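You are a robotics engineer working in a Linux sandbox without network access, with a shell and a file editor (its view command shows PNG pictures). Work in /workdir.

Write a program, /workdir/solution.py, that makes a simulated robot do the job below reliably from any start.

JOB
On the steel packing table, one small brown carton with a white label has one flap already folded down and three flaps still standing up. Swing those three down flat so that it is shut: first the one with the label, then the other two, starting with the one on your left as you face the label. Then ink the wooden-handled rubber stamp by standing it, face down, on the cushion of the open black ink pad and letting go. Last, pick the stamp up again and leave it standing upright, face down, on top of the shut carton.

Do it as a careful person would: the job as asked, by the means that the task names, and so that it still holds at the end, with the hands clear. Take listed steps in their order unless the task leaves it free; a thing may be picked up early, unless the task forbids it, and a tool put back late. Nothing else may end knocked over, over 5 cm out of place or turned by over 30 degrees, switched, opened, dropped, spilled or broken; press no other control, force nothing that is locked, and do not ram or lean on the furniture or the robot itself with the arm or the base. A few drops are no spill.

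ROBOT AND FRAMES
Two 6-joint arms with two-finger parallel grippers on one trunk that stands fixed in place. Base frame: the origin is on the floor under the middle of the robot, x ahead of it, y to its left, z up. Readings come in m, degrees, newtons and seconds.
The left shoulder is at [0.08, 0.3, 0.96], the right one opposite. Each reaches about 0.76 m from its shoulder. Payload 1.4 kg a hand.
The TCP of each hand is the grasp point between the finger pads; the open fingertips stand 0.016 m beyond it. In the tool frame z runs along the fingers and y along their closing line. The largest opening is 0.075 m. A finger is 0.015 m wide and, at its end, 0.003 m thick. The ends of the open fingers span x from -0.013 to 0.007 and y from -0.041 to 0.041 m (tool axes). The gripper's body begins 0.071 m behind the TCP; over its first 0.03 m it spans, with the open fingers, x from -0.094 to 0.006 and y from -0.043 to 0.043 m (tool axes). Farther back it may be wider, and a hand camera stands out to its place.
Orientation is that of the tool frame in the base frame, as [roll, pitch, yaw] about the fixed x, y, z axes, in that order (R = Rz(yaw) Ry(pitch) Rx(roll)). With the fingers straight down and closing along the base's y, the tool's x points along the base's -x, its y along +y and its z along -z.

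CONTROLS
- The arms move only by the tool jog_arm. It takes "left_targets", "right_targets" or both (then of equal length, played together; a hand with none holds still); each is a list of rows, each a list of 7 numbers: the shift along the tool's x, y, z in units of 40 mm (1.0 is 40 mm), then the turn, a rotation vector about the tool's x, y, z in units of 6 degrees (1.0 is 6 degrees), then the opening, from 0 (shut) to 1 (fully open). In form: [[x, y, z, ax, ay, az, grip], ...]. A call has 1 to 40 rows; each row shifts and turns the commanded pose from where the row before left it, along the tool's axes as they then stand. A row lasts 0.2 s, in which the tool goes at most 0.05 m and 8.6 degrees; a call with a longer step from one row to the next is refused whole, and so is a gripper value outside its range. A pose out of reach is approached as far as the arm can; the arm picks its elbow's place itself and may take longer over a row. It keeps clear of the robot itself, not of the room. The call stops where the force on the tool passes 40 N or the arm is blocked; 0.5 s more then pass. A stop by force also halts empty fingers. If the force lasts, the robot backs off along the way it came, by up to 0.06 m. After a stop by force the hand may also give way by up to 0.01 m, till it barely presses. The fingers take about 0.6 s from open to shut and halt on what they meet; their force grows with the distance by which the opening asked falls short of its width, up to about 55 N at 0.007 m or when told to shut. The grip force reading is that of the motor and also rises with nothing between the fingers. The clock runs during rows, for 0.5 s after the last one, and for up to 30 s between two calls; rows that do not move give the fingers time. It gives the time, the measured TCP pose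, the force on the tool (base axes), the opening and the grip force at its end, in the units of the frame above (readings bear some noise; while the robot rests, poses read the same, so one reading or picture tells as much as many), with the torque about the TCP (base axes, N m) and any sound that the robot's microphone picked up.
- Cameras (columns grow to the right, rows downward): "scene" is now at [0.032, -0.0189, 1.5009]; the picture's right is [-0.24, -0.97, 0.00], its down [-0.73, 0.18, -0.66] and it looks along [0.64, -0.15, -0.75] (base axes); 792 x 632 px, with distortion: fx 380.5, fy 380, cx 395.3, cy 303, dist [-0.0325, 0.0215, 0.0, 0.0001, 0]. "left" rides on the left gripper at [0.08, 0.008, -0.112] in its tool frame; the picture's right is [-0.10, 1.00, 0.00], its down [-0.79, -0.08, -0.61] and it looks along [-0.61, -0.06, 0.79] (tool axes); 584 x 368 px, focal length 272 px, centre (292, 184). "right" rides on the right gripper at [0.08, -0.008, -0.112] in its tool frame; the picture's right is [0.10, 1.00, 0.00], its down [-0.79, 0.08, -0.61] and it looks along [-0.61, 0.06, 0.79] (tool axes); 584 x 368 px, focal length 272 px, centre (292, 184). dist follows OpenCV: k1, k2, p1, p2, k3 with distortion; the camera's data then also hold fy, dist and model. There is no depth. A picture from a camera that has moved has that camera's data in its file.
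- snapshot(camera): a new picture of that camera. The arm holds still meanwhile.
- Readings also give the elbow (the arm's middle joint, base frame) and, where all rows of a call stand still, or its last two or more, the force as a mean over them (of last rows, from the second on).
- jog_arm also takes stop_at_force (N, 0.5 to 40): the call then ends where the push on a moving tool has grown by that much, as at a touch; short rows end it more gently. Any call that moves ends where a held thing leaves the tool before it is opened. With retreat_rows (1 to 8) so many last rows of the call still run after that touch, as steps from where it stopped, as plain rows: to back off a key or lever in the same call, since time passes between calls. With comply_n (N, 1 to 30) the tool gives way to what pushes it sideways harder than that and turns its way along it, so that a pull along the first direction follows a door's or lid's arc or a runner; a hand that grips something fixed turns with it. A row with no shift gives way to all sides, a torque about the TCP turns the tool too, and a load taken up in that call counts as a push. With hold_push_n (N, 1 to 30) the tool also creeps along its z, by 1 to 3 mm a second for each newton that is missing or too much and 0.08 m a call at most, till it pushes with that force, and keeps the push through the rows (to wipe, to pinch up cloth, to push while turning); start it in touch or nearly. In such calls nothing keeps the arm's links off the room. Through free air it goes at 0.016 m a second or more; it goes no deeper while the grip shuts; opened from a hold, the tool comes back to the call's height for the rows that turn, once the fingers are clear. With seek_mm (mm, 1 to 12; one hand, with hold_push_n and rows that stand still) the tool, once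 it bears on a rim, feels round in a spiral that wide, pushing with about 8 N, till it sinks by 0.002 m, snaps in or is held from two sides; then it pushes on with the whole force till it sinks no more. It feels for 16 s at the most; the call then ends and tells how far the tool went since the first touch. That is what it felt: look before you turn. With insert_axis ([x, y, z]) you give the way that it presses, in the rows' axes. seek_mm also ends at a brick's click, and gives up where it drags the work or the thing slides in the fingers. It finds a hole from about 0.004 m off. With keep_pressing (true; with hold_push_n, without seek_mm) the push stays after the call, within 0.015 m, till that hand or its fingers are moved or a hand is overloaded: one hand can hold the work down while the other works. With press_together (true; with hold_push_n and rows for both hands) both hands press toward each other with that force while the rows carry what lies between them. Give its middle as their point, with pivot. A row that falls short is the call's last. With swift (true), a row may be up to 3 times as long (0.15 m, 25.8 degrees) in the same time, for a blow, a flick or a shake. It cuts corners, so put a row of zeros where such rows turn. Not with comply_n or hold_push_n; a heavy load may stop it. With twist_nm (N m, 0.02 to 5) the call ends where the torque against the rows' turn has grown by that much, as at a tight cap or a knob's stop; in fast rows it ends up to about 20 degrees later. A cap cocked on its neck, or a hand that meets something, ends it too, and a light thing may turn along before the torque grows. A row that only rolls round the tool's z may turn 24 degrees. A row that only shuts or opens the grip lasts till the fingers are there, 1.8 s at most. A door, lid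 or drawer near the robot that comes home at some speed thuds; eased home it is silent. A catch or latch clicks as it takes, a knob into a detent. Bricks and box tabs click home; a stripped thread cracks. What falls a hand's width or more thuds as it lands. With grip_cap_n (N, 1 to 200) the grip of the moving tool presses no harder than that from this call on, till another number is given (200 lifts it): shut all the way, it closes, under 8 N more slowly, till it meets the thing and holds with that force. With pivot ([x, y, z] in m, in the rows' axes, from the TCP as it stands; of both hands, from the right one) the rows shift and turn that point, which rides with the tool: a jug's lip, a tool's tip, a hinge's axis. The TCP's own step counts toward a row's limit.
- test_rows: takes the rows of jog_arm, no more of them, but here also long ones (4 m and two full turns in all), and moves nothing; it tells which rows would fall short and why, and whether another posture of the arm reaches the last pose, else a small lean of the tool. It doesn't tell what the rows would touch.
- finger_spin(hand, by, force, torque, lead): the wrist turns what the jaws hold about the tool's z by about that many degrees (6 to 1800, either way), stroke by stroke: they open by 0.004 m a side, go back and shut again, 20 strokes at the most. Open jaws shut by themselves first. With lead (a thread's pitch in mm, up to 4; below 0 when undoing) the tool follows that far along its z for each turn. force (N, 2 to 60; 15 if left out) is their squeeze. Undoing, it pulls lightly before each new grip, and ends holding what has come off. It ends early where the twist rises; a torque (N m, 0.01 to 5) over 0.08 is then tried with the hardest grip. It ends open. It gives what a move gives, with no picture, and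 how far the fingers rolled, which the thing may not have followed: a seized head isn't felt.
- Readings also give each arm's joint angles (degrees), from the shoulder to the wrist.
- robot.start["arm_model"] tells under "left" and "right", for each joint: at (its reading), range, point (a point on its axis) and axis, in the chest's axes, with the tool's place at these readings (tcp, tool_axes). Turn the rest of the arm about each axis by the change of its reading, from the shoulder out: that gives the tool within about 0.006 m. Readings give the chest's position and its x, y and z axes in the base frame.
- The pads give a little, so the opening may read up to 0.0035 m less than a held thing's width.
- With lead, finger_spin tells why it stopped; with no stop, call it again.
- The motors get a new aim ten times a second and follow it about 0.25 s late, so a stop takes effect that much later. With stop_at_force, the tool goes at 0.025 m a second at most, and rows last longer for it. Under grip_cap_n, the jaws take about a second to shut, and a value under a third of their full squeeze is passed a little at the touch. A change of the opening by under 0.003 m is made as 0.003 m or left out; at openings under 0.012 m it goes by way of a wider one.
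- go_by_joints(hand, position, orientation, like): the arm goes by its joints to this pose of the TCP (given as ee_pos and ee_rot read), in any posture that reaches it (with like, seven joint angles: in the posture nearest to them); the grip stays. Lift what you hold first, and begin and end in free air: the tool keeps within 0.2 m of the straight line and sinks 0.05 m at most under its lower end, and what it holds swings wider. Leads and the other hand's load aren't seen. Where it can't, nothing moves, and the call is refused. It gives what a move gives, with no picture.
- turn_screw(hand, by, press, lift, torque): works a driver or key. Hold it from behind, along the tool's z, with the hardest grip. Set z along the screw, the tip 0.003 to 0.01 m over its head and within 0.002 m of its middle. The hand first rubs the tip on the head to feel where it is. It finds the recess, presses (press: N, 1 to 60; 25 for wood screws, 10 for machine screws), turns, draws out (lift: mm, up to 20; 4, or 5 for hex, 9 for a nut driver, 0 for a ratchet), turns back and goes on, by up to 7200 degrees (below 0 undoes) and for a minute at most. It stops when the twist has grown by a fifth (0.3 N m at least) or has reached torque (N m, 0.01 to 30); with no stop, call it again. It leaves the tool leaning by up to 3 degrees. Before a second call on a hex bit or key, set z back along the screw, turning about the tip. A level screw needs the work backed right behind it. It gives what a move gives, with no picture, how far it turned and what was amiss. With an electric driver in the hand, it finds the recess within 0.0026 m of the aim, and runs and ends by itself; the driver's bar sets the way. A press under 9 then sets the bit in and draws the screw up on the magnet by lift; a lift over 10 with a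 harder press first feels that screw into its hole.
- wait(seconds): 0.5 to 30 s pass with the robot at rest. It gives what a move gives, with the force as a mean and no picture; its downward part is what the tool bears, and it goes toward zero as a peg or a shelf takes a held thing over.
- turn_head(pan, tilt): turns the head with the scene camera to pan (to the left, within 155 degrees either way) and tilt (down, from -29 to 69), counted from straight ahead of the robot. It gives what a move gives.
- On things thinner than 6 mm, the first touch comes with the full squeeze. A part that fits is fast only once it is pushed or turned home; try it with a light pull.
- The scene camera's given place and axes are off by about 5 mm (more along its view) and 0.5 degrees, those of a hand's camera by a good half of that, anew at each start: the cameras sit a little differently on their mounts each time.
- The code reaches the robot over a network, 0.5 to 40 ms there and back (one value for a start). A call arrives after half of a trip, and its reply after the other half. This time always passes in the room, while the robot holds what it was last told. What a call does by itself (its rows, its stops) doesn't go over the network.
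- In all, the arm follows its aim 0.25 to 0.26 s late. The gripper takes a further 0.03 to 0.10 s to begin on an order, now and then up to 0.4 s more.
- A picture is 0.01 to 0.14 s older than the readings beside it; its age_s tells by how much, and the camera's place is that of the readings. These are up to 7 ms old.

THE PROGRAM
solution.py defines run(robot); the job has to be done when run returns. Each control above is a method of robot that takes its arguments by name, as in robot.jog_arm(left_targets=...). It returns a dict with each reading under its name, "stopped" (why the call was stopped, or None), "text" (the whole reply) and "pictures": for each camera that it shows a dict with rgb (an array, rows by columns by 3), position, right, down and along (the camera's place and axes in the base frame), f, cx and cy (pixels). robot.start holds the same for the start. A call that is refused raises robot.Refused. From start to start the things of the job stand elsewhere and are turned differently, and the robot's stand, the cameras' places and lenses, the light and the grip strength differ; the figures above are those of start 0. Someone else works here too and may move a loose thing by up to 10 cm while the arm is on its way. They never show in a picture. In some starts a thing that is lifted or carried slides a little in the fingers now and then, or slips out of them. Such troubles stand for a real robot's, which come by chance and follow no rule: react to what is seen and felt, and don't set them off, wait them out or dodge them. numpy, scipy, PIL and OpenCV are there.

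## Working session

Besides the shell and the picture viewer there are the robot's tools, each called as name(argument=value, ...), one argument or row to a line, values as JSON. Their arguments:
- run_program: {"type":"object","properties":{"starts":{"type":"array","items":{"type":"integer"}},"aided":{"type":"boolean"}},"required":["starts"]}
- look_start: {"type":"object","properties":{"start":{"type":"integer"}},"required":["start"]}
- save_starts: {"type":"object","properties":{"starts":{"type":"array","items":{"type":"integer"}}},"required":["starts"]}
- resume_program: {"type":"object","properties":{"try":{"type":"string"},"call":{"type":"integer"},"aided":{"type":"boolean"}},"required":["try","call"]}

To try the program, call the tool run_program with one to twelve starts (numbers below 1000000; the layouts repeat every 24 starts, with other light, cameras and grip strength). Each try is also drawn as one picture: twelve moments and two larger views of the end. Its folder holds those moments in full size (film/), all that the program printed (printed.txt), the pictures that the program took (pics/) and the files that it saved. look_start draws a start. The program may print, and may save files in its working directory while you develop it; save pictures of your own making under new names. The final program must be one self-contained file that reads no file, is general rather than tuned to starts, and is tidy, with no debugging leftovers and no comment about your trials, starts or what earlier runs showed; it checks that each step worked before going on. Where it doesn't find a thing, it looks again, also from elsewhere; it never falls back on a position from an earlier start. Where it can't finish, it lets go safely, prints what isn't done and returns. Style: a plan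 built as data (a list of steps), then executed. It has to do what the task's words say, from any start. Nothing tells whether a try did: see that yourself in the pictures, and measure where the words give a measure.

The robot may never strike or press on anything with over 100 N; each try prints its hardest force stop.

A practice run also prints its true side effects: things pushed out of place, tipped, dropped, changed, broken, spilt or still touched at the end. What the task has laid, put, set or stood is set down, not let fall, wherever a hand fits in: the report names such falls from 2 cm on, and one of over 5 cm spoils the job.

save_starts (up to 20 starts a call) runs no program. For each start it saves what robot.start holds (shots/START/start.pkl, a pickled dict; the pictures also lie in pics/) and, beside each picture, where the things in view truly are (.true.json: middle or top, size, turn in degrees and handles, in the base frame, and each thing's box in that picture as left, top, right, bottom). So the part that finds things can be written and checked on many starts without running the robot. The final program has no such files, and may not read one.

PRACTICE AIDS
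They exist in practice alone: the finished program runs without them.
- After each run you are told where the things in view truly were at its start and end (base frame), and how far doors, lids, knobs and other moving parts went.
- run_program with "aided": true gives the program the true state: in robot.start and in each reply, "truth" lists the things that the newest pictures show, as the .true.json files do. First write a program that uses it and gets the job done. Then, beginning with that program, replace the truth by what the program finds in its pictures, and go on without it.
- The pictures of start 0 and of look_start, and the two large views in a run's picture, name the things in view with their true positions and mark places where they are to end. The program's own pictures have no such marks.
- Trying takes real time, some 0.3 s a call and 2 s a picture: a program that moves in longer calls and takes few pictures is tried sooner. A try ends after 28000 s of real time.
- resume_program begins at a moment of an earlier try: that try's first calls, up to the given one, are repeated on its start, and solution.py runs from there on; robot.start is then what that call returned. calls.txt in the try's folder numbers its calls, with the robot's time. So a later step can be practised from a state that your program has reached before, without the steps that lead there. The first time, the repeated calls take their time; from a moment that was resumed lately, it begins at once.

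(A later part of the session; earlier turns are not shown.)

```bash
cd /workdir/dev && wc -l a_head.py b_vision.py b2_find.py c_arm.py d_geom.py e_job.py spy.py && cat a_head.py b_vision.py
```

```text
   53 a_head.py
  303 b_vision.py
  187 b2_find.py
  283 c_arm.py
  203 d_geom.py
  323 e_job.py
  127 spy.py
 1479 total
"""Shut the carton's three flaps, ink the stamp on the pad, stand it on the carton.

Lengths are in metres and angles in radians, in the robot's base frame.  A hand pose is
[x, y, z, azimuth, tilt]: the fingers lean `tilt` from straight down toward `azimuth`
and close along a level line.
"""
import copy
from collections import namedtuple

import cv2
import numpy as np
from scipy.spatial.transform import Rotation

DEG = np.pi / 180
UP = np.array([0.0, 0.0, 1.0])
SIDES = ("left", "right")

# The table and the things of the job.
TABLE_Z = 0.800
WORK_AREA = (0.28, 0.92, -0.52, 0.68)       # x and y ranges in which things are looked for
CARTON_AREA = (0.38, 0.86, -0.48, 0.48)
CARTON_HALF = (0.097, 0.090)        # half depth (from the label to the back) and half width
CARTON_HEIGHT = 0.199
CARTON_TOP = 1.003                  # where the shut flaps bear a load
STAMP_HALF = (0.031, 0.016)         # the stamp's block
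FACE_HALF = (0.029, 0.0135)         # its rubber face
KNOB_Z = 0.062                      # the knob's middle over the stamp's face
KNOB_RADIUS = 0.015
CUSHION_Z = 0.814
CUSHION_HALF = (0.048, 0.029)
TRAY_HALF = (0.055, 0.036)          # the open lid is as large and lies beside the tray


class Trouble(Exception):
    """A step cannot be finished."""


def unit(v):
    return np.asarray(v, float) / np.linalg.norm(v)


def heading(angle):
    return np.array([np.cos(angle), np.sin(angle), 0.0])


def wrap(angle, period=2 * np.pi):
    return (angle + period / 2) % period - period / 2


def turned(yaw):
    c, s = np.cos(yaw), np.sin(yaw)
    return np.array([[c, -s, 0.0], [s, c, 0.0], [0.0, 0.0, 1.0]])


# ---------------------------------------------------------------- shapes
# A thing's place is [x, y, z, yaw, pitch, roll]; its shape is a list of convex parts.

def axes_of(place):
    return Rotation.from_euler("ZYX", np.asarray(place)[..., 3:]).as_matrix()


def put(place, points):
    return np.asarray(points) @ axes_of(place).T + place[:3]


def place_of(point, axes):
    return np.r_[point, Rotation.from_matrix(axes).as_euler("ZYX")]


def level(x, y, z, yaw):
    return np.array([x, y, z, yaw, 0.0, 0.0])


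def slab(half, low, high, y=0.0):
    return np.array([[a * half[0], y + b * half[1], z]
                     for a in (-1, 1) for b in (-1, 1) for z in (low, high)])


def lathe(*rings):
    return np.array([radius * heading(a) + z * UP for z, radius in rings for a in np.arange(0, 360, 15) * DEG])


STAMP_SHAPE = [
    np.vstack([slab(FACE_HALF, 0.0, 0.004), slab((0.031, 0.0142), 0.0055, 0.0145),
               slab((0.0292, 0.016), 0.0055, 0.0145), slab((0.0292, 0.0142), 0.004, 0.016)]),
    lathe((0.016, 0.009), (0.035, 0.0067)),
    lathe((0.035, 0.0067), (0.0585, 0.0158), (0.0665, 0.0156), (0.0718, 0.0128), (0.078, 0.0)),
]
PAD_SHAPE = [slab(TRAY_HALF, 0.0, 0.016), slab(TRAY_HALF, 0.0, 0.005, 2 * TRAY_HALF[1])]

# Each flap: the way from the carton's middle to its hinge (carton frame: x away from the label,
# y to the left as one faces it), the hinge's distance and height, half its width, its length.
FLAPS = {
    "label": dict(out=(-1, 0, 0), offset=0.099, height=0.199, half=0.088, length=0.094),
    "left": dict(out=(0, 1, 0), offset=0.090, height=0.202, half=0.095, length=0.090),
    "right": dict(out=(0, -1, 0), offset=0.090, height=0.202, half=0.095, length=0.090),
}


def on_flap(name, angle, radius, along):
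    """Points of a flap in the carton's frame; at angle 0 it stands, at 90 degrees it is shut."""
    flap = FLAPS[name]
    out = np.array(flap["out"], float)
    radius, along = np.asarray(radius)[..., None], np.asarray(along)[..., None]
    return ((flap["offset"] - radius * np.sin(angle)) * out
            + (flap["height"] + radius * np.cos(angle)) * UP + along * np.cross(UP, out))


def flap_corners(name, angle):
    flap = FLAPS[name]
    return on_flap(name, angle, flap["length"] * np.array([0, 1, 1, 0]), flap["half"] * np.array([-1, -1, 1, 1]))


def hand_shape(opening):
    """The fingers' tips and roots, then the gripper's body, in the tool frame."""
    def cut(z, back, thickness):
        return [[x, opening / 2 + y, z] for x in (back, 0.0066) for y in (0.0, thickness)]

    tip = np.array(cut(0.0152, -0.0077, 0.003) + cut(0.0, -0.0162, 0.0044))
    root = np.array(cut(0.0, -0.0162, 0.0044) + cut(-0.066, -0.061, 0.0255))
    body = slab((0.051, 0.055), -0.14, -0.066) - [0.043, 0.0, 0.0]
    return [tip, tip * [1, -1, 1], root, root * [1, -1, 1], body]


def knob_of(stamp):
    return put(stamp, KNOB_Z * UP)


def foot_of(stamp):
    """The point under the stamp's middle, as low as its lowest part."""
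    return np.r_[put(stamp, 0.025 * UP)[:2], put(stamp, np.vstack(STAMP_SHAPE))[:, 2].min()]


def moved(place, shift):
    return place + np.r_[shift, 0.0, 0.0, 0.0]


def stands(stamp):
    return axes_of(stamp)[2, 2] > 0.8


def stamp_balls(place, margin=0.0):
    """Balls (x, y, z, radius) round the stamp."""
    centres = [[-0.018, 0, 0.012], [0.018, 0, 0.012], [0, 0, 0.012], [0, 0, 0.037], [0, 0, KNOB_Z]]
    return [(*centre, 0.018 + margin) for centre in put(place, centres)]


def carton_shape(standing):
    """The carton with those flaps standing."""
    return [slab(CARTON_HALF, 0.0, CARTON_HEIGHT)] + [flap_corners(name, 0.0) for name in standing]


# ---------------------------------------------------------------- seeing

def ramp(value, low, high):
    return np.clip((value - low) / (high - low), 0.0, 1.0)


def colour_step(a, b):
    """How unlike two colours (lightness, warmth, redness) are."""
    return np.linalg.norm((a - b) * np.float32([0.6, 1.0, 2.0]), axis=-1)


def any_edge(inside, outside, ahead, behind):
    step = np.maximum(colour_step(inside, outside) - 0.7 * colour_step(ahead, behind), 0.0)
    return step / (step + 0.12)


def brown_edge(inside, outside, ahead, behind):
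    """The rim of wood or card."""
    brown = ramp(inside[..., 1], 0.15, 0.4) * ramp(inside[..., 1] - outside[..., 1], -0.3, 0.0)
    return any_edge(inside, outside, ahead, behind) * (0.25 + 0.75 * brown)


def black_edge(inside, outside, ahead, behind):
    """The rim of a black thing on a lighter ground."""
    step = np.maximum(outside[..., 0] - inside[..., 0] - 0.7 * np.abs(ahead - behind)[..., 0], 0.0)
    return step / (step + 0.2) * ramp(inside[..., 1], 0.5, 0.3)


class View:
    """A picture with its camera; shapes are found by laying their outlines over it."""

    def __init__(self, picture):
        light = np.log(picture["rgb"].astype(np.float32) + 12)
        red, green, blue = np.moveaxis(light, -1, 0)
        tints = [tint - np.float32(np.percentile(tint, 20)) for tint in (red - blue, red - green)]
        self.colours = np.dstack([light.mean(-1), *tints])
        self.blurred = {}
        self.open = np.ones(red.shape, np.float32)
        self.place = np.array(picture["position"])
        self.axes = np.array([picture["right"], picture["down"], picture["along"]])
        self.focal = np.array([picture["f"], picture.get("fy", picture["f"])])
        self.centre = np.array([picture["cx"], picture["cy"]])
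        self.k1, self.k2 = picture.get("dist", (0.0, 0.0))[:2]
        self.random = np.random.default_rng(0)

    def project(self, points):
        local = (points - self.place) @ self.axes.T
        flat = local[..., :2] / np.maximum(local[..., 2:], 0.01)
        r2 = np.minimum((flat ** 2).sum(-1, keepdims=True), 3.0)
        return flat * (1 + self.k1 * r2 + self.k2 * r2 ** 2) * self.focal + self.centre

    @staticmethod
    def read(image, pixels, border=cv2.BORDER_REPLICATE):
        grid = pixels.reshape(-1, pixels.shape[-2], 2).astype(np.float32)
        return cv2.remap(image, grid, None, cv2.INTER_LINEAR, borderMode=border).reshape(
            pixels.shape[:-1] + image.shape[2:])

    def colour(self, pixels, blur=0.6):
        if blur not in self.blurred:
            self.blurred[blur] = cv2.GaussianBlur(self.colours, (0, 0), blur)
        return self.read(self.blurred[blur], pixels)

    def without(self, place=None, shape=(), balls=()):
        """This view less what lies behind that shape and those balls (x, y, z, radius)."""
        view = copy.copy(self)
        view.open = self.open.copy()
        for part in shape:
            hull = cv2.convexHull(np.round(self.project(put(place, part))).astype(np.int32))
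            cv2.fillConvexPoly(view.open, hull, 0.0)
            cv2.polylines(view.open, [hull], True, 0.0, 4)
        for *centre, radius in balls:
            depth = (centre - self.place) @ self.axes[2]
            if depth > radius:
                pixel = tuple(int(v) for v in self.project(np.array(centre)))
                cv2.circle(view.open, pixel, int(self.focal[0] * radius / depth), 0.0, -1)
        return view

    def trace(self, corners, pixels, count):
        """Evenly spread points on a line through the corners, with its normals in the picture."""
        sides = np.diff(pixels, axis=0)
        lengths = np.linalg.norm(sides, axis=1) + 1e-9
        ends = np.cumsum(lengths)
        marks = (np.arange(count) + 0.5) * ends[-1] / count
        i = np.searchsorted(ends, marks)
        share = (1 - (ends[i] - marks) / lengths[i])[:, None]
        normals = (sides / lengths[:, None])[i, ::-1] * [1, -1]
        return corners[i] + share * (corners[i + 1] - corners[i]), normals

    def outline(self, place, shape, count=100, lines=()):
        """Points (in the thing's frame) on its silhouette and on `lines`, with outward normals."""
        rims = []
        for part in shape:
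            pixels = self.project(put(place, part))
            order = cv2.convexHull(pixels.astype(np.float32), returnPoints=False)[:, 0]
            order = np.r_[order, order[0]]
            rims.append((part[order], pixels[order]))
        rims += [(line, self.project(put(place, line))) for line in lines]
        lengths = np.array([np.linalg.norm(np.diff(pixels, axis=0), axis=1).sum() for _, pixels in rims])
        found = []
        for k, (corners, pixels) in enumerate(rims):
            points, normals = self.trace(corners, pixels, int(count * lengths[k] / lengths.sum()) + 1)
            beyond = self.project(put(place, points)) + 1.2 * normals
            free = np.ones(len(points), bool)
            for j, (_, other) in enumerate(rims[:len(shape)] if k < len(shape) else []):
                if j != k:
                    outward = np.diff(other, axis=0)[:, ::-1] * [1, -1]
                    free &= (((beyond[:, None] - other[:-1]) * outward).sum(-1) > 0).any(axis=1)
            found.append((points[free], normals[free]))
        return [np.vstack(column) for column in zip(*found)]

    def merits(self, places, outline, edge, width):
        """For each place and point of the outline: how well an edge shows there, and if it is in view."""
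        points, normals = outline
        pixels = self.project(points @ axes_of(places).transpose(0, 2, 1) + places[:, None, :3])
        across, along = width * normals, width * normals[:, ::-1] * [1, -1]
        merit = edge(*(self.colour(pixels + way, width / 2) for way in (-across, across, along, -along)))
        return merit, self.read(self.open, pixels, cv2.BORDER_CONSTANT)

    def match(self, places, outline, edge, width):
        """For each place, how well the picture shows the outline there (0 to 1)."""
        merit, seen = self.merits(places, outline, edge, width)
        return (merit * seen + 0.3 * (1 - seen)).mean(axis=1)

    def fit(self, guess, spread, shape, edge, widths=(3.0, 2.0, 1.3), lines=(), tries=2):
        """The best place for a shape about `spread` from a guess, and its match."""
        spread = np.array(spread, float)
        free = spread > 0

        def rate(places, outline, width):
            doubt = 0.003 * (((places - guess)[:, free] / spread[free]) ** 2).sum(axis=1)
            return self.match(places, outline, edge, width) - doubt

        def climb(best, reach, widths):
            cover = np.diag((reach * spread[free]) ** 2)
            for width in widths:
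                outline = self.outline(best, shape, 160, lines)
                for _ in range(6):
                    places = np.tile(best, (200, 1))
                    places[1:, free] = self.random.multivariate_normal(best[free], cover, 199)
                    elite = places[np.argsort(-rate(places, outline, width))[:20]]
                    moves = (elite - best)[:, free]
                    cover = 0.25 * cover + 0.75 * moves.T @ moves / len(moves)
                    best = elite[:8].mean(axis=0)
                cover = cover + np.diag((0.1 * spread[free]) ** 2)
            return rate(best[None], self.outline(best, shape, 320, lines), widths[-1])[0], best

        found = [climb(np.array(guess, float), 1.0, widths[k % 2:]) for k in range(tries)]
        if free[:3].all():
            best = max(found, key=lambda item: item[0])[1]
            depth = np.r_[best[:3] - self.place, 0, 0, 0]
            found += [climb(best + share * depth, 0.2, widths[-3:]) for share in (-0.05, 0.0, 0.05)]
        best = max(found, key=lambda item: item[0])[1]
        return best, self.match(best[None], self.outline(best, shape, 320, lines), edge, widths[-1])[0]

    def fit_about(self, pivot, guess, shape, edge, widths, turn=3.5 * DEG):
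        """Like fit, for a hand's camera, which errs by shifts and by turns about a point near the hand."""
        spread = [0.014, 0.014, 0.014, 1.4 * turn, turn, turn]
        place, match = self.fit(level(*pivot, 0.0), spread, [put(guess, part) - pivot for part in shape],
                                edge, widths, tries=4)
        return place_of(put(place, guess[:3] - pivot), axes_of(place) @ axes_of(guess)), match

    def sweep(self, region, step, stances, shape, edge, width, likely, keep=4):
        """The best few places apart from each other in a region (x and y ranges) of the table.

        `stances` are places at the origin; `likely` picks the spots worth trying."""
        tile = np.arange(-0.06 + step / 2, 0.06, step)
        tile = np.array([[x, y, 0, 0, 0, 0] for x in tile for y in tile])
        found = []
        for x in np.arange(region[0] + 0.06, region[1] + 0.06, 0.12):
            for y in np.arange(region[2] + 0.06, region[3] + 0.06, 0.12):
                for stance in stances:
                    places = tile + stance + [x, y, 0, 0, 0, 0]
                    places = places[likely(places)]
                    if len(places):
                        outline = self.outline(places.mean(axis=0), shape, 70)
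                        merit = self.match(places, outline, edge, width)
                        found.append((merit.max(), places[merit.argmax()]))
        best = []
        for _, place in sorted(found, key=lambda item: -item[0]):
            if len(best) < keep and all(np.linalg.norm(place[:2] - other[:2]) > 0.02 for other in best):
                best.append(place)
        return best

    def sample(self, places, points):
        """For each place, the colours at the thing's points, and which of them are in view."""
        pixels = self.project(np.array(points) @ axes_of(places).transpose(0, 2, 1) + places[:, None, :3])
        return self.colour(pixels), self.read(self.open, pixels, cv2.BORDER_CONSTANT)

    def shows(self, places, points, test):
        """For each place, the share of the thing's points whose colour passes the test."""
        colours, seen = self.sample(places, points)
        return (test(colours) * seen).sum(axis=1) / np.maximum(seen.sum(axis=1), 0.3 * len(points))

    def lightness(self, place, points, percentile):
        colours, seen = self.sample(place[None], points)
        return np.percentile(colours[seen > 0.5, 0], percentile) if seen.sum() > 5 else np.nan

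    def kept(self, earlier, place, shape, edge):
        """The share of a thing's edges that still show where an earlier view showed them."""
        outline = self.outline(place, shape, 300)
        before, was_seen = earlier.merits(place[None], outline, edge, 2.0)
        now, seen = self.merits(place[None], outline, edge, 2.0)
        weight = before * was_seen * (0.12 + 0.88 * seen)
        return 1 - (weight * seen * (now < 0.5 * before)).sum() / max(weight.sum(), 1.0)
```

```bash
cd /workdir/dev && cat b2_find.py c_arm.py
```

```text
# ---------------------------------------------------------------- finding the things

def grid(xs, ys, z, count=14):
    return [[x, y, z] for x in np.linspace(*xs, count) for y in np.linspace(*ys, count)]


def around(place, reach):
    return place[0] - reach, place[0] + reach, place[1] - reach, place[1] + reach


def best_of(fits, least, last=None):
    """The place with the best match, if that is good enough; an unmoved thing is a little likelier."""
    def rate(fit):
        return fit[1] + 0.05 * (last is not None and np.linalg.norm(fit[0][:3] - last[:3]) < 0.01)

    best = max(fits, key=rate, default=None)
    return best[0] if best and rate(best) >= least else None


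def is_brown(colour):
    return (colour[..., 1] > 0.27) & (colour[..., 1] < 1.05)


def label_contrast(view, carton):
    """How much darker the row of print on the standing flap is than the bare card."""
    rows = [view.lightness(carton, on_flap("label", 0.0, radius, np.linspace(-0.07, 0.07, 60)), 25)
            for radius in np.arange(0.02, 0.076, 0.004)]
    return np.nan_to_num(np.median(rows) - np.min(rows[5:]))


def find_carton(view, standing, last):
    shape = carton_shape(standing)
    x = CARTON_HALF[0]
    front = [[-x, across, z] for across in (-0.07, 0, 0.07) for z in (0.02, 0.1, 0.18)]
    table = [[-x - 0.05, across, 0] for across in (-0.07, 0, 0.07)]
    near_rim = on_flap("label", 0.0, FLAPS["label"]["length"] * ("label" in standing), np.array([-0.075, 0.075]))
    rims = [near_rim, np.array([[x, -0.06, CARTON_HEIGHT], [x, 0.06, CARTON_HEIGHT]])]

    def likely(places):
        return (view.shows(places, front, is_brown) > 0.7) & (view.shows(places, table, is_brown) < 0.7)

    def fit(guess):
        place, match = view.fit(guess, [0.007, 0.007, 0, 3 * DEG, 0, 0], shape, brown_edge,
                                (4.0, 3.0, 2.0, 1.3), rims, tries=4)
        if last is None:
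            match -= 0.2 * ramp(label_contrast(view, place), 0.15, 0.03)
        return place, match

    region, yaw = (CARTON_AREA, 0.0) if last is None else (around(last, 0.12), last[3])
    stances = [level(0, 0, TABLE_Z, yaw + turn) for turn in np.arange(-30, 31, 5) * DEG]
    guesses = view.sweep(region, 0.008, stances, shape, brown_edge, 3.0, likely, 4)
    fits = [fit(guess) for guess in guesses + ([] if last is None else [last])]
    if fits:
        best = max(fits, key=lambda fit: fit[1])[0]
        fits += [fit(best + [0, 0, 0, turn * DEG, 0, 0]) for turn in (-12, -6, 6, 12)]
    return best_of(fits, 0.3, last)


def find_pad(view, last):
    face = grid((-0.04, 0.04), (-0.02, 0.09), 0.01, 4)
    dark = np.median(view.colours[..., 0]) - 0.2

    def likely(places):
        return view.shows(places, face, lambda colour: (colour[..., 0] < dark) & (colour[..., 1] < 0.35)) > 0.7

    def mottle(place, y, z):
        points = grid((-0.038, 0.038), (y - 0.016, y + 0.016), z, 20)
        return np.nan_to_num(min(view.lightness(place, points, 97) - view.lightness(place, points, 50), 0.2), nan=0.1)

    def fit(guess):
        """The lid is told from the cushion by its flatness and by its smudges."""
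        place, match = view.fit(guess, [0.005, 0.005, 0, 4 * DEG, 0, 0], PAD_SHAPE, black_edge, (2.5, 1.8, 1.3))
        return place, match + mottle(place, 2 * TRAY_HALF[1], 0.003) - mottle(place, 0.0, CUSHION_Z - TABLE_Z)

    stances = [level(0, 0, TABLE_Z, yaw) for yaw in np.arange(0, 360, 10) * DEG]
    for region in ([] if last is None else [around(last, 0.15)]) + [WORK_AREA]:
        guesses = view.sweep(region, 0.006, stances, PAD_SHAPE, black_edge, 2.5, likely)
        fits = [fit(guess) for guess in guesses + ([] if last is None else [last])]
        fits += [fit(level(*put(place, [0, 2 * TRAY_HALF[1], 0]), wrap(place[3] + np.pi))) for place, _ in fits]
        pad = best_of(fits, 0.45, last)
        if pad is not None:
            return pad
    return None


def fit_stamp(view, guess, spread):
    return view.fit(guess, [spread, spread, 0, 8 * DEG, 0, 0], STAMP_SHAPE, brown_edge,
                    (max(2.0, 350 * spread), 2.0, 1.5, 1.1), tries=3)


# The ways in which the stamp can rest: yaw, pitch and roll.
STANDING = [(yaw, 0.0, 0.0) for yaw in np.arange(0, 180, 15) * DEG]
LYING = [(yaw, *angles) for yaw in np.arange(0, 360, 15) * DEG for angles in ((0.0, 90 * DEG), (106 * DEG, 0.0))]


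def lies_over(point, place, half):
    return (np.abs((point - place[:3]) @ axes_of(place))[:2] < half).all()


def find_stamp(view, carton, pad, last, doubted):
    """The stamp, standing or lying on the table, the pad or the carton; `doubted` places count for less."""
    beside = view.without(carton, carton_shape([]))
    wood = [[0, 0, KNOB_Z], [0, 0, 0.05], [0.018, 0, 0.016], [-0.018, 0, 0.016], [0, 0, 0.04]]
    ground = [0.06 * heading(angle) for angle in np.arange(0, 360, 30) * DEG]

    def fit(guess):
        """Refine a guess, on the cushion if the camera's ray to it meets that first."""
        foot = foot_of(guess)
        if foot[2] > CARTON_TOP - 0.01:
            place, match = fit_stamp(view, guess, 0.005)
            return place, match * lies_over(foot_of(place), carton, CARTON_HALF)
        ray = (foot - view.place) / (foot[2] - view.place[2])
        height = CUSHION_Z if lies_over(foot + ray * (CUSHION_Z - foot[2]), pad, TRAY_HALF) else TABLE_Z
        place, match = fit_stamp(beside, moved(guess, ray * (height - foot[2])), 0.005)
        return place, match - 0.15 * beside.shows(level(*foot_of(place), 0.0)[None], ground, is_brown)[0]

    def search(region, height, attitudes):
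        stances = [np.r_[0.0, 0.0, 0.0, attitude] for attitude in attitudes]
        stances = [moved(stance, height * UP - foot_of(stance)) for stance in stances]
        seen = beside if height == TABLE_Z else view
        guesses = seen.sweep(region, 0.004, stances, STAMP_SHAPE, brown_edge, 2.0,
                             lambda places: seen.shows(places, wood, is_brown) > 0.55, 6)
        return [fit(guess) for guess in guesses]

    def trusted(fit):
        return fit[1] - 0.06 * sum(np.linalg.norm(fit[0][:3] - other[:3]) < 0.015 for other in doubted)

    searches = [(WORK_AREA, TABLE_Z, STANDING), (WORK_AREA, TABLE_Z, LYING)]
    searches.insert(0 if last is not None and last[2] > CARTON_TOP - 0.01 else 2,
                    (around(carton, 0.12), CARTON_TOP, STANDING + LYING))
    if last is not None and last[2] < CARTON_TOP - 0.01:
        searches = [(around(last, 0.12), TABLE_Z, STANDING), (around(last, 0.18), TABLE_Z, LYING)] + searches
    fits = [] if last is None else [fit(last)]
    for where in searches:
        fits = [fit for fit in fits + search(*where) if fit[1] >= 0.36]
        if fits and max(map(trusted, fits)) >= 0.5:
            break
    return max(fits, key=trusted)[0] if fits else None


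def bare_spots(view, carton, pad):
    """Points of the table, on the pad's side of the carton, round which only bare steel shows."""
    disc = [radius * heading(angle) for radius in np.arange(0.005, 0.06, 0.005) for angle in np.arange(0, 360, 6) * DEG]
    spots = np.array([level(carton[0] + x, carton[1] + y * np.sign(pad[1] - carton[1]), TABLE_Z, 0.0)
                      for x in np.arange(-0.16, 0.12, 0.03) for y in np.arange(0.0, 0.49, 0.03)])
    pixels = view.project(spots[:, None, :3] + disc)
    colours = view.colour(pixels, 0.9)
    bare = ((colour_step(colours, view.colour(pixels, 2.5)) < 0.06) & ~is_brown(colours)
            & (view.read(view.open, pixels, cv2.BORDER_CONSTANT) > 0.5))
    return list(spots[bare.mean(axis=1) > 0.99, :3])


def cushion_margin(pad, stamp):
    """How far the stamp's face keeps inside the cushion's edges."""
    corners = (put(stamp, slab(FACE_HALF, 0.0, 0.0)) - pad[:3]) @ axes_of(pad)
    return (CUSHION_HALF - np.abs(corners[:, :2])).min()


def slit_shows(view, carton, span, doubt):
    """Whether the black line shows that opens between the label flap and the back flap as they lie level.

    It is looked for over that span across the carton, up to `doubt` from where it is expected."""
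    share = np.linspace(0.0, 1.0, 50)
    points = put(carton, [[0.0, y, CARTON_HEIGHT] for y in np.linspace(*span, len(share))])
    scale = view.focal[1] / np.linalg.norm(points.mean(axis=0) - view.place)
    kernel = np.ones((int(0.011 * scale) * 2 + 1, 1), np.uint8)
    black = cv2.morphologyEx(view.colours[..., 0], cv2.MORPH_BLACKHAT, kernel)
    black = cv2.dilate(black, np.ones((2, 1), np.uint8))
    shifts = np.arange(-doubt * scale, doubt * scale, 0.7)
    lines = np.array([a + (b - a) * share for a in shifts for b in shifts if abs(a - b) < 0.8 * doubt * scale])
    pixels = view.project(points) + lines[..., None] * [0, 1]
    seen = view.read(view.open, pixels, cv2.BORDER_CONSTANT)
    hits = ((view.read(black, pixels) > 0.25) * seen).sum(axis=1)
    return (hits / np.maximum(seen.sum(axis=1), 0.6 * len(share))).max()


def side_flap_angle(view, carton, name):
    """How far a side flap is folded, by its rear edge."""
    rear = FLAPS[name]["half"] * np.cross(UP, FLAPS[name]["out"])[0]

    def match(angle):
        line = on_flap(name, angle, np.array([0.02, 0.085]), rear)
        return view.match(carton[None], view.outline(carton, [], 40, [line]), any_edge, 1.3)[0]

    return max(np.arange(40, 95) * DEG, key=match)


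# ---------------------------------------------------------------- arms

def tool_axes(azimuth, tilt):
    c, s = np.cos(tilt), np.sin(tilt)
    return turned(azimuth) @ np.array([[-c, 0.0, s], [0.0, 1.0, 0.0], [-s, 0.0, -c]])


def make_pose(point, azimuth, tilt):
    return np.array([*point, azimuth, tilt])


def shifted(pose, shift):
    return make_pose(pose[:3] + shift, *pose[3:])


def backed_off(pose, distance):
    return shifted(pose, -distance * tool_axes(*pose[3:])[:, 2])


def fill_in(poses, step=0.03, turn=6 * DEG):
    """Poses along the straight lines between the given ones, without the first."""
    out = []
    for a, b in zip(poses, poses[1:]):
        d = b - a
        n = int(np.ceil(max(np.linalg.norm(d[:3]) / step, np.hypot(*d[3:]) / turn, 1e-9)))
        out += [a + d * (i + 1) / n for i in range(n)]
    return out


class Block:
    """An upright box that the arm keeps clear of."""

    def __init__(self, centre, yaw, half):
        self.centre, self.axes, self.half = np.array(centre), turned(yaw), np.array(half)

    def distance(self, points):
        d = np.abs((points - self.centre) @ self.axes) - self.half
        return np.linalg.norm(np.maximum(d, 0), axis=-1) + np.minimum(d.max(axis=-1), 0)


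TABLE = Block([1.25, 0.0, TABLE_Z - 0.05], 0.0, [1.0, 2.0, 0.05])
TRUNK = [Block([0.0, 0.0, 0.5], 0.0, [0.13, 0.37, 0.52]), Block([0.0, 0.0, 0.45], 0.0, [0.17, 0.42, 0.45])]


def hand_balls(opening):
    """Balls (x, y, z, radius; tool frame) round the hand and its camera."""
    balls = [(-0.044, 0, -0.13, 0.040), (-0.044, 0, -0.17, 0.045),
             (0.04, 0, -0.118, 0.014), (0.085, 0, -0.118, 0.020)]
    for side in (-1, 1):
        balls += [(-0.003, side * (opening / 2 + 0.002), 0.008, 0.010),
                  (-0.012, side * (opening / 2 + 0.004), -0.020, 0.016),
                  (-0.015, side * (opening / 2 + 0.006), -0.050, 0.020),
                  (-0.045, side * (opening / 2 + 0.006), -0.055, 0.020),
                  (-0.015, side * 0.035, -0.088, 0.025), (-0.072, side * 0.035, -0.088, 0.025)]
    return balls


class Arm:
    """One arm: where it can reach, what its camera shows, and moves through hand poses.

    Its poses are those at which the scene camera would see the hand: the readings plus `offset`."""

    def __init__(self, robot, side):
        self.robot, self.side = robot, side
        start, keep = robot.start, [0, 1, 3, 4, 5, 6]
        model = start["arm_model"][side]
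        chest, frame = np.array(start["chest position"]), np.array(start["chest axes"])
        points = np.array(model["point"])[keep] @ frame + chest
        axes = np.array(model["axis"])[keep] @ frame
        tcp = np.array(model["tcp"]) @ frame + chest
        tool = (np.array(model["tool_axes"]) @ frame).T
        wrist = points[5] + axes[5] * ((points[4] - points[5]) @ axes[5])
        self.wrist = tool.T @ (wrist - tcp)
        self.base = np.array([*points[0, :2], points[1, 2]])
        self.lengths = np.linalg.norm(np.diff([self.base, *points[1:4], wrist], axis=0), axis=1)
        self.sense = np.sign([axes[0, 2], 1, 1, 1, axes[4] @ np.cross(axes[3], tool[:, 2]),
                              axes[5] @ tool[:, 2]])
        self.at = np.array(model["at"])[keep] * DEG
        self.range = np.array(model["range"])[keep] * DEG
        self.offset = np.zeros(3)
        self.zero = self.posture(tcp, tool)[0]
        self.rest = self.reaching(np.sign(self.base[1]) * 60 * DEG, 0.28, 1.0, 20 * DEG)
        self.grip = 1.0
        self.load = []
        self.camera_shift, self.camera_match = np.zeros(3), 0.3
        self.note(start)
        self.aim_where_it_is()
        self.view_of(start["pictures"][side])

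    # Where it is and where it can go

    def note(self, reply):
        self.point = reply[self.side + "_ee_pos"] + self.offset
        self.axes = Rotation.from_euler("xyz", reply[self.side + "_ee_rot"], degrees=True).as_matrix()
        self.opening = reply[self.side + "_grip_width"]

    def correct(self, shift):
        """The hand was seen to be this far from where it was thought to be."""
        self.offset, self.point, self.aim = self.offset + shift, self.point + shift, shifted(self.aim, shift)

    @property
    def place(self):
        return place_of(self.point, self.axes)

    def bearing(self, point):
        return np.arctan2(*(point[:2] - self.base[:2])[::-1])

    def radius(self, point):
        return np.linalg.norm(point[:2] - self.base[:2])

    def reaching(self, bearing, radius, height, tilt, skew=0.0):
        point = self.base + radius * heading(bearing)
        return make_pose([*point[:2], height], bearing + skew, tilt)

    def polar(self, pose):
        """The arguments with which `reaching` gives that pose."""
        return np.array([self.bearing(pose), self.radius(pose), pose[2], pose[4], pose[3] - self.bearing(pose)])

    def posture(self, point, axes):
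        """Inverse kinematics: link angles, spare reach, and where elbow, forearm's end and wrist motor are."""
        shoulder, upper, fore, link = self.lengths
        wrist = point - self.offset + axes @ self.wrist - self.base
        swing = np.arctan2(wrist[1], wrist[0])
        plane = turned(swing)
        x, y, z = axes.T @ plane
        pitch = np.arctan2(-z[2], z[0])
        c, s = np.cos(pitch), np.sin(pitch)
        lean = np.arctan2(-z[1], c * z[0] - s * z[2])
        roll = np.arctan2(s * y[0] + c * y[2], -s * x[0] - c * x[2])
        r, h = np.hypot(*wrist[:2]) - link * c - shoulder, wrist[2] + link * s
        span = np.hypot(r, h)
        bend = np.arccos(np.clip((span ** 2 - upper ** 2 - fore ** 2) / (2 * upper * fore), -1, 1))
        lift = np.arctan2(-h, r) - np.arctan2(fore * np.sin(bend), upper + fore * np.cos(bend))
        ends = np.array([[shoulder + upper * np.cos(lift), 0, -upper * np.sin(lift)], [shoulder + r, 0, h],
                         [shoulder + r + link * c + 0.06 * s, 0, h - link * s + 0.06 * c]])
        angles = np.array([swing, lift, bend, pitch - lift - bend, lean, roll])
        return angles, upper + fore - span, ends @ plane.T + self.base + self.offset

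    def room(self, poses, blocks, opening=None):
        """For each pose, the least gap to the blocks, to the trunk and to the limits of the arm's reach.

        It holds for the hand as it is, or for the empty hand with the given opening."""
        if opening is not None:
            balls = np.array(hand_balls(opening))
        else:
            balls = np.array(hand_balls(2 * KNOB_RADIUS if self.load else 0.075 * self.grip) + self.load)
        radii = np.r_[balls[:, 3], [0.05] * 5, 0.035]
        points, limits = [], []
        for pose in poses:
            axes = tool_axes(*pose[3:])
            angles, spare, ends = self.posture(pose[:3], axes)
            joints = self.at + self.sense * wrap(angles - self.zero)
            slack = min(*(joints - self.range[:, 0]), *(self.range[:, 1] - joints), 74 * DEG - abs(angles[4]))
            limits.append(min(spare, 0.2 * slack))
            points.append(np.vstack([balls[:, :3] @ axes.T + pose[:3], np.linspace(*ends[:2], 5), ends[2]]))
        gaps = [(block.distance(np.array(points)) - radii).min(axis=1) for block in blocks + TRUNK]
        return np.min([limits] + gaps, axis=0)

    def route(self, goal, blocks):
        """The legs of the shortest of some ways to the goal that keep clear of the blocks, or None."""
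        start = self.aim
        tight = self.room([start, goal], blocks) - 0.003
        nearest = min(start[0], goal[0]) - 0.03 if self.load else -np.inf       # a load stays over the table

        def stations(pose):
            bearing, radius, height, tilt, skew = self.polar(pose)
            for pull in (0.0, 0.04, 0.08, 0.16, 0.26):
                for rise in (0.0, 0.06, 0.14, 0.22):
                    yield self.reaching(bearing, max(radius - pull, min(radius, 0.26)), height + rise,
                                        tilt if self.load else max(tilt, min(3 * rise, 0.7)), skew * (pull < 0.1))

        def swing(a, b):
            count = int(abs(self.bearing(a) - self.bearing(b)) / (15 * DEG)) + 2
            return [self.reaching(*polar) for polar in np.linspace(self.polar(a), self.polar(b), count)[1:]]

        def gap(way):
            """The least room on the way, leaving out the stretches that lead away from tight ends."""
            path = np.array(fill_in(sum(way, [start])))
            room = self.room(path, blocks)
            allowed = np.min([end + 0.2 * np.linalg.norm(path[:, :3] - pose[:3], axis=1)
                              for end, pose in zip(tight, (start, goal))], axis=0)
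            return np.where(room >= allowed, 1.0, room).min()

        ways = [[[a], swing(a, b), [goal]] for a in stations(start) for b in stations(goal)
                if min(a[0], b[0]) > nearest]
        ways.sort(key=lambda way: np.linalg.norm(np.diff(sum(way, [start]), axis=0)[:, :3], axis=1).sum())
        gaps = []
        for way in ways:
            gaps.append(gap(way))
            if gaps[-1] >= 0.03:
                break
        return ways[np.argmax(gaps)] if max(gaps) >= 0.006 else None

    # Seeing

    def balls(self):
        """Balls that amply cover the arm as it stands."""
        def chain(a, b, radius, count=8):
            return [(*point, radius) for point in np.linspace(a, b, count)]

        elbow, forearm, motor = self.posture(self.point, self.axes)[2]
        body, wrist, camera = put(self.place, [[-0.044, 0, -0.11], self.wrist, [0.09, 0, -0.12]])
        return ([(*put(self.place, centre), radius + 0.014) for *centre, radius in hand_balls(self.opening)]
                + chain(body, wrist, 0.055) + chain(body, camera, 0.022) + chain(wrist, motor, 0.05, 3)
                + chain(wrist, forearm, 0.055, 3) + chain(forearm, elbow, 0.06) + chain(elbow, self.base, 0.07))

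    def view_of(self, picture):
        """The hand camera's view without the hand; the open fingers show how the camera sits."""
        view, hand = View(picture), hand_shape(self.opening)
        view.place += self.offset
        if self.opening > 0.07 and self.camera_match < 0.38:
            seen, match = view.fit(self.place, [0.004] * 3 + [0] * 3, hand[:4], black_edge, (5, 3, 2, 1.3))
            if match > self.camera_match:
                self.camera_shift, self.camera_match = (self.point - seen[:3]) @ self.axes, match
        view.place += self.axes @ self.camera_shift
        return view.without(self.place, hand)

    def look(self):
        return self.view_of(self.robot.snapshot(camera=self.side)["pictures"][self.side])

    # Moving

    def aim_where_it_is(self):
        azimuth = np.arctan2(-self.axes[0, 1], self.axes[1, 1])
        tilt = np.arctan2(self.axes[:, 2] @ heading(azimuth), -self.axes[2, 2])
        self.aim, self.aim_axes = make_pose(self.point, azimuth, tilt), self.axes

    def move(self, poses, step=0.03, **options):
        """Go through the poses in straight lines."""
        rows, aim, aim_axes = [], self.aim, self.aim_axes
        for pose in fill_in([aim, *poses], step):
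            axes = tool_axes(*pose[3:])
            shift = aim_axes.T @ (pose[:3] - aim[:3]) / 0.04
            turn = Rotation.from_matrix(aim_axes.T @ axes).as_rotvec() / (6 * DEG)
            parts = int(np.linalg.norm(turn) / 1.4) + 1
            rows += [np.r_[shift * (part == 0), turn / parts, self.grip].tolist() for part in range(parts)]
            aim, aim_axes = pose, axes
        for first in range(0, len(rows), 40):
            reply = self.robot.jog_arm(**{self.side + "_targets": rows[first:first + 40]}, **options)
            self.note(reply)
            if reply["stopped"] or "out of reach" in reply["text"]:
                self.aim_where_it_is()
                raise Trouble(f"the {self.side} arm did not get there: {reply['stopped'] or 'out of reach'}")
        self.aim, self.aim_axes = aim, aim_axes

    def set_grip(self, grip, **options):
        self.grip = float(grip)
        self.move([self.aim] * 5, **options)

    def settle(self, point, within=0.002, tries=4):
        """Make up for the soft joints: shift the aim till the hand is at the point."""
        for _ in range(tries):
            miss = point - self.point
            if np.linalg.norm(miss) < within:
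                return
            self.move([shifted(self.aim, miss)], 0.008)

    def sink(self, floor, spot=None):
        """Lower the hand gently, onto the spot if one is given, till it rests on something.

        False if it gets to the floor's height."""
        heights = [np.inf, self.point[2]]
        while self.point[2] > floor:
            aside = (0.0, 0.0) if spot is None else np.clip(0.8 * (spot - self.point[:2]), -0.003, 0.003)
            self.move([shifted(self.aim, [*aside, -0.005])], 0.003)
            heights.append(self.point[2])
            lag = self.point[2] - self.aim[2]
            if lag > 0.032 or lag > 0.02 and heights[-3] - heights[-1] < 0.002:
                self.move([shifted(self.aim, (lag - 0.008) * UP)], 0.008)
                return True
        return False

    def travel(self, goal, blocks, watch=lambda: None):
        """Go round the blocks to the goal; `watch` is called after each leg."""
        way = self.route(goal, blocks)
        if way is None:
            raise Trouble(f"the {self.side} arm has no clear way")
        for leg in way:
            if not np.allclose(leg[-1], self.aim, atol=1e-4):
                self.move(leg, 0.02 if self.load else 0.03)
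                watch()
```

```bash
cd /workdir/dev && cat d_geom.py
```

```text
# ---------------------------------------------------------------- ways to handle the things

FINGERTIP = np.array([0.007, 0.0, 0.016])       # the shut fingers' lower corner, tool frame
PUSH_RADIUS = 0.062                             # how far from its hinge a flap is pushed
GRASP = np.array([-0.007, 0.0, -0.004])         # where the knob's middle lies in the fingers
LOW_GRASP = np.array([-0.002, 0.0, 0.003])      # the same for a stamp that lies
LOW_OPENING = 0.057
STAND_OFF = 0.07                                # from how far the open hand comes to the stamp
HOVER = 0.032                                   # how high the stamp is brought over its goal


def flap_block(carton, name):
    corners = flap_corners(name, 0.0)
    low, high = corners.min(axis=0), corners.max(axis=0)
    return Block(put(carton, (low + high) / 2), carton[3], (high - low) / 2 + 0.002)


def carton_block(carton, height=CARTON_TOP - TABLE_Z):
    return Block(put(carton, height / 2 * UP), carton[3], [*CARTON_HALF, height / 2])


def pad_block(pad):
    return Block(put(pad, 0.008 * UP), pad[3], [*TRAY_HALF, 0.008])


def stamp_block(stamp):
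    points = put(stamp, np.vstack(STAMP_SHAPE)) @ turned(stamp[3])
    low, high = points.min(axis=0), points.max(axis=0)
    return Block(turned(stamp[3]) @ (low + high) / 2, stamp[3], (high - low) / 2)


def push_pose(carton, name, angle, along, azimuth, tilt):
    point = put(carton, on_flap(name, angle, PUSH_RADIUS, along))
    return make_pose(point - tool_axes(azimuth, tilt) @ FINGERTIP, azimuth, tilt)


def push_start(carton, name, *push):
    return shifted(push_pose(carton, name, -40 * DEG, *push), 0.015 * turned(carton[3]) @ FLAPS[name]["out"])


def choose_push(arms, carton, name, standing):
    """The arm, the place along the hinge and the hand's direction for swinging a flap down."""
    others = [flap_block(carton, other) for other in standing if other != name]
    ahead = [carton_block(carton), flap_block(carton, name), *others]
    below = [carton_block(carton, CARTON_HEIGHT - 0.025)]
    inward = -turned(carton[3]) @ FLAPS[name]["out"]
    near = -np.sign(np.cross(inward, UP) @ heading(carton[3]))
    spots = (0.0, 0.015, -0.015, 0.03, -0.03) if name == "label" else near * np.array([0.03, 0.05, 0.065])
    options = []
    for arm in arms:
        for along in spots:
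            bearing = arm.bearing(put(carton, on_flap(name, 90 * DEG, PUSH_RADIUS, along)))
            for skew in np.arange(-30, 31, 10) * DEG:
                for tilt in np.arange(35, 71, 5) * DEG:
                    cost = (abs(skew) + abs(tilt - 45 * DEG) + 4 * abs(along)
                            - heading(bearing + skew) @ inward)
                    options.append((cost, arm, along, bearing + skew, tilt))
    for need in (0.022, 0.012, 0.005):
        for _, arm, *push in sorted(options, key=lambda option: option[0]):
            arc = [push_pose(carton, name, angle * DEG, *push) for angle in (-20, 0, 30, 60, 95)]
            if (arm.room([push_start(carton, name, *push)], ahead, 0.0).min() >= need
                    and arm.room(arc, others, 0.0).min() >= need
                    and arm.room(arc, below, 0.0).min() >= need / 3):
                return arm, push
    raise Trouble(f"no hand reaches the {name} flap")


# A held stamp: where its knob is in the tool frame, its yaw less the hand's azimuth when it is upright,
# and the hand's tilt at which it is upright.
Hold = namedtuple("Hold", "knob twist lean")


def hold_of(stamp, pose):
    axes = turned(-pose[3]) @ axes_of(stamp)
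    incline = np.arctan2(axes[0, 2], axes[2, 2])
    length = axes_of([0, 0, 0, 0, -incline, 0]) @ axes[:, 0]
    knob = (knob_of(stamp) - pose[:3]) @ tool_axes(*pose[3:])
    return Hold(knob, np.arctan2(length[1], length[0]), pose[4] + incline)


def held_stamp(hold, pose):
    axes = axes_of([0, 0, 0, pose[3], hold.lean - pose[4], 0]) @ turned(hold.twist)
    return place_of(pose[:3] + tool_axes(*pose[3:]) @ hold.knob - KNOB_Z * axes[:, 2], axes)


def grasp_pose(stamp, azimuth, tilt):
    knob = GRASP if stands(stamp) else LOW_GRASP
    return make_pose(knob_of(stamp) - tool_axes(azimuth, tilt) @ knob, azimuth, tilt)


def release_pose(hold, point, azimuth, tilt):
    """The hand's pose at which the held stamp rests on that point."""
    return make_pose(point - foot_of(held_stamp(hold, make_pose(np.zeros(3), azimuth, tilt))), azimuth, tilt)


SKEWS = np.arange(-90, 91, 5) * DEG             # the hand's azimuth less the arm's bearing


def grasp_costs(arm, stamp, tilt, blocks):
    """How awkward each skew is for taking or leaving the stamp at that place."""
    knob = knob_of(stamp)
    poses = [make_pose(knob - tool_axes(azimuth, tilt) @ GRASP, azimuth, tilt) for azimuth in arm.bearing(stamp) + SKEWS]
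    poses += [backed_off(pose, STAND_OFF) for pose in poses] + [shifted(pose, HOVER * UP) for pose in poses]
    room = arm.room(poses, blocks, 0.075).reshape(3, -1).min(axis=0)
    return np.where(room > 0.006, np.abs(SKEWS) + 3 * ramp(room, 0.035, 0.005) ** 2, np.inf)


def leaving_costs(arm, tilt, twists, goal, blocks, leeway):
    """How awkward it is to leave the stamp at a goal, for each of its twists in the hand and each skew."""
    askew = np.abs(wrap(twists[:, None] + arm.bearing(goal.place) + SKEWS - goal.place[3], np.pi)) / goal.slack
    return goal.cost + grasp_costs(arm, goal.place, tilt, blocks) + np.where(askew <= leeway, askew ** 2, np.inf)


def choose_grasp(arms, stamp, goals, blocks):
    """The arm, azimuth and tilt with which the stamp can be taken and brought to one of the goals; or None."""
    best, least = None, np.inf
    for arm in arms:
        azimuths = arm.bearing(stamp) + SKEWS
        for tilt in np.arange(20, 71, 5) * DEG:
            taking = grasp_costs(arm, stamp, tilt, blocks) + 0.5 * abs(tilt - 40 * DEG)
            for goal in goals:
                if taking.min() + goal.cost < least:
                    costs = taking + (leaving_costs(arm, tilt, stamp[3] - azimuths, goal, blocks, 1.0)
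                                      + 0.4 * np.abs(SKEWS - SKEWS[:, None])).min(axis=1)
                    if costs.min() < least:
                        best, least = (arm, azimuths[costs.argmin()], tilt), costs.min()
    return best


def choose_release(arm, hold, goals, blocks):
    """The hand's pose for standing the stamp that it holds at the best of the goals; or None.

    A stamp that is let go with a slight lean rights itself, the more so along its length."""
    best, least = None, np.inf
    most = (17 + 15 * np.cos(hold.twist) ** 2) * DEG
    for goal in goals:
        for lean in sorted(np.arange(-30, 31, 5) * DEG, key=abs):
            if abs(lean) <= most and goal.cost + 6 * abs(lean) < least:
                tilt = hold.lean + lean
                costs = (leaving_costs(arm, tilt, np.array([hold.twist]), goal, blocks, 1.5)[0]
                         + 6 * abs(lean) + 0.4 * np.abs(SKEWS - arm.polar(arm.aim)[4]))
                if costs.min() < least:
                    azimuth = arm.bearing(goal.place) + SKEWS[costs.argmin()]
                    best, least = release_pose(hold, goal.place[:3], azimuth, tilt), costs.min()
    return best


# Ways to take a stamp that lies: the hand's azimuth less the handle's heading, and its tilt, in degrees.
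# After those of the first kind the hand can turn it upright, after the others only lay it elsewhere.
RAISING_WAYS = [(0, -25), (0, -20), (0, -15), (180, 50)]
SHIFTING_WAYS = [(turn + side * slant, tilt) for slant in (0, 15, 30, 45) for tilt in (30, 20, 40, 10, 0, 50)
                 for turn in (0, 180) for side in (-1, 1)]


def has_low_room(arm, pose, blocks):
    return arm.room([shifted(pose, 0.008 * UP), shifted(pose, 0.045 * UP), backed_off(pose, STAND_OFF)],
                    blocks, LOW_OPENING).min() > 0.004


def choose_low_grasp(arms, stamp, ways, blocks):
    """The arm, azimuth and tilt of the first of those ways in which a lying stamp can be taken; or None."""
    handle = axes_of(stamp)[:, 2]
    for turn, tilt in np.array(ways) * DEG:
        for arm in sorted(arms, key=lambda arm: arm.radius(stamp)):
            azimuth = arm.bearing(stamp) + wrap(np.arctan2(handle[1], handle[0]) + turn - arm.bearing(stamp))
            if has_low_room(arm, grasp_pose(stamp, azimuth, tilt), blocks):
                return arm, azimuth, tilt
    return None


def choose_laying(arm, hold, spots, blocks):
    """The hand's pose for laying the stamp on a spot so that it can be raised from there; else just laid; or None."""
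    poses = [release_pose(hold, spot, arm.bearing(spot) + skew, arm.aim[4])
             for spot in spots for skew in sorted(SKEWS[::3], key=abs)]
    poses = [pose for pose in poses if has_low_room(arm, pose, blocks)]

    def raisable(pose):
        stamp = held_stamp(hold, pose)
        return all(choose_low_grasp([arm], stamp + [0.02, 0, 0, error, 0, 0], RAISING_WAYS, blocks)
                   for error in (-12 * DEG, 12 * DEG))

    return next(filter(raisable, poses), poses[0] if poses else None)


Goal = namedtuple("Goal", "place slack cost")   # slack: how far the stamp's yaw may differ from the place's


def cushion_goals(pad):
    return [Goal(level(*pad[:2], CUSHION_Z, pad[3]), 14 * DEG, 0.0)]


def spot_goals(spots):
    """Places on the table, for a stamp that cannot be brought to its goal in one go."""
    return [Goal(level(*spot, 0.0), np.pi, 10.0 + 0.1 * rank) for rank, spot in enumerate(spots)]


def carton_goals(carton):
    """Places on the left flap, which lies flattest, or else on the right one."""
    return [Goal(level(*put(carton, [-forward, side * 0.045, 0])[:2], CARTON_TOP, carton[3]), np.pi,
                 20 * forward + 0.3 * (side < 0))
            for forward in (0.0, 0.015, 0.03, 0.05) for side in (1, -1)]
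```

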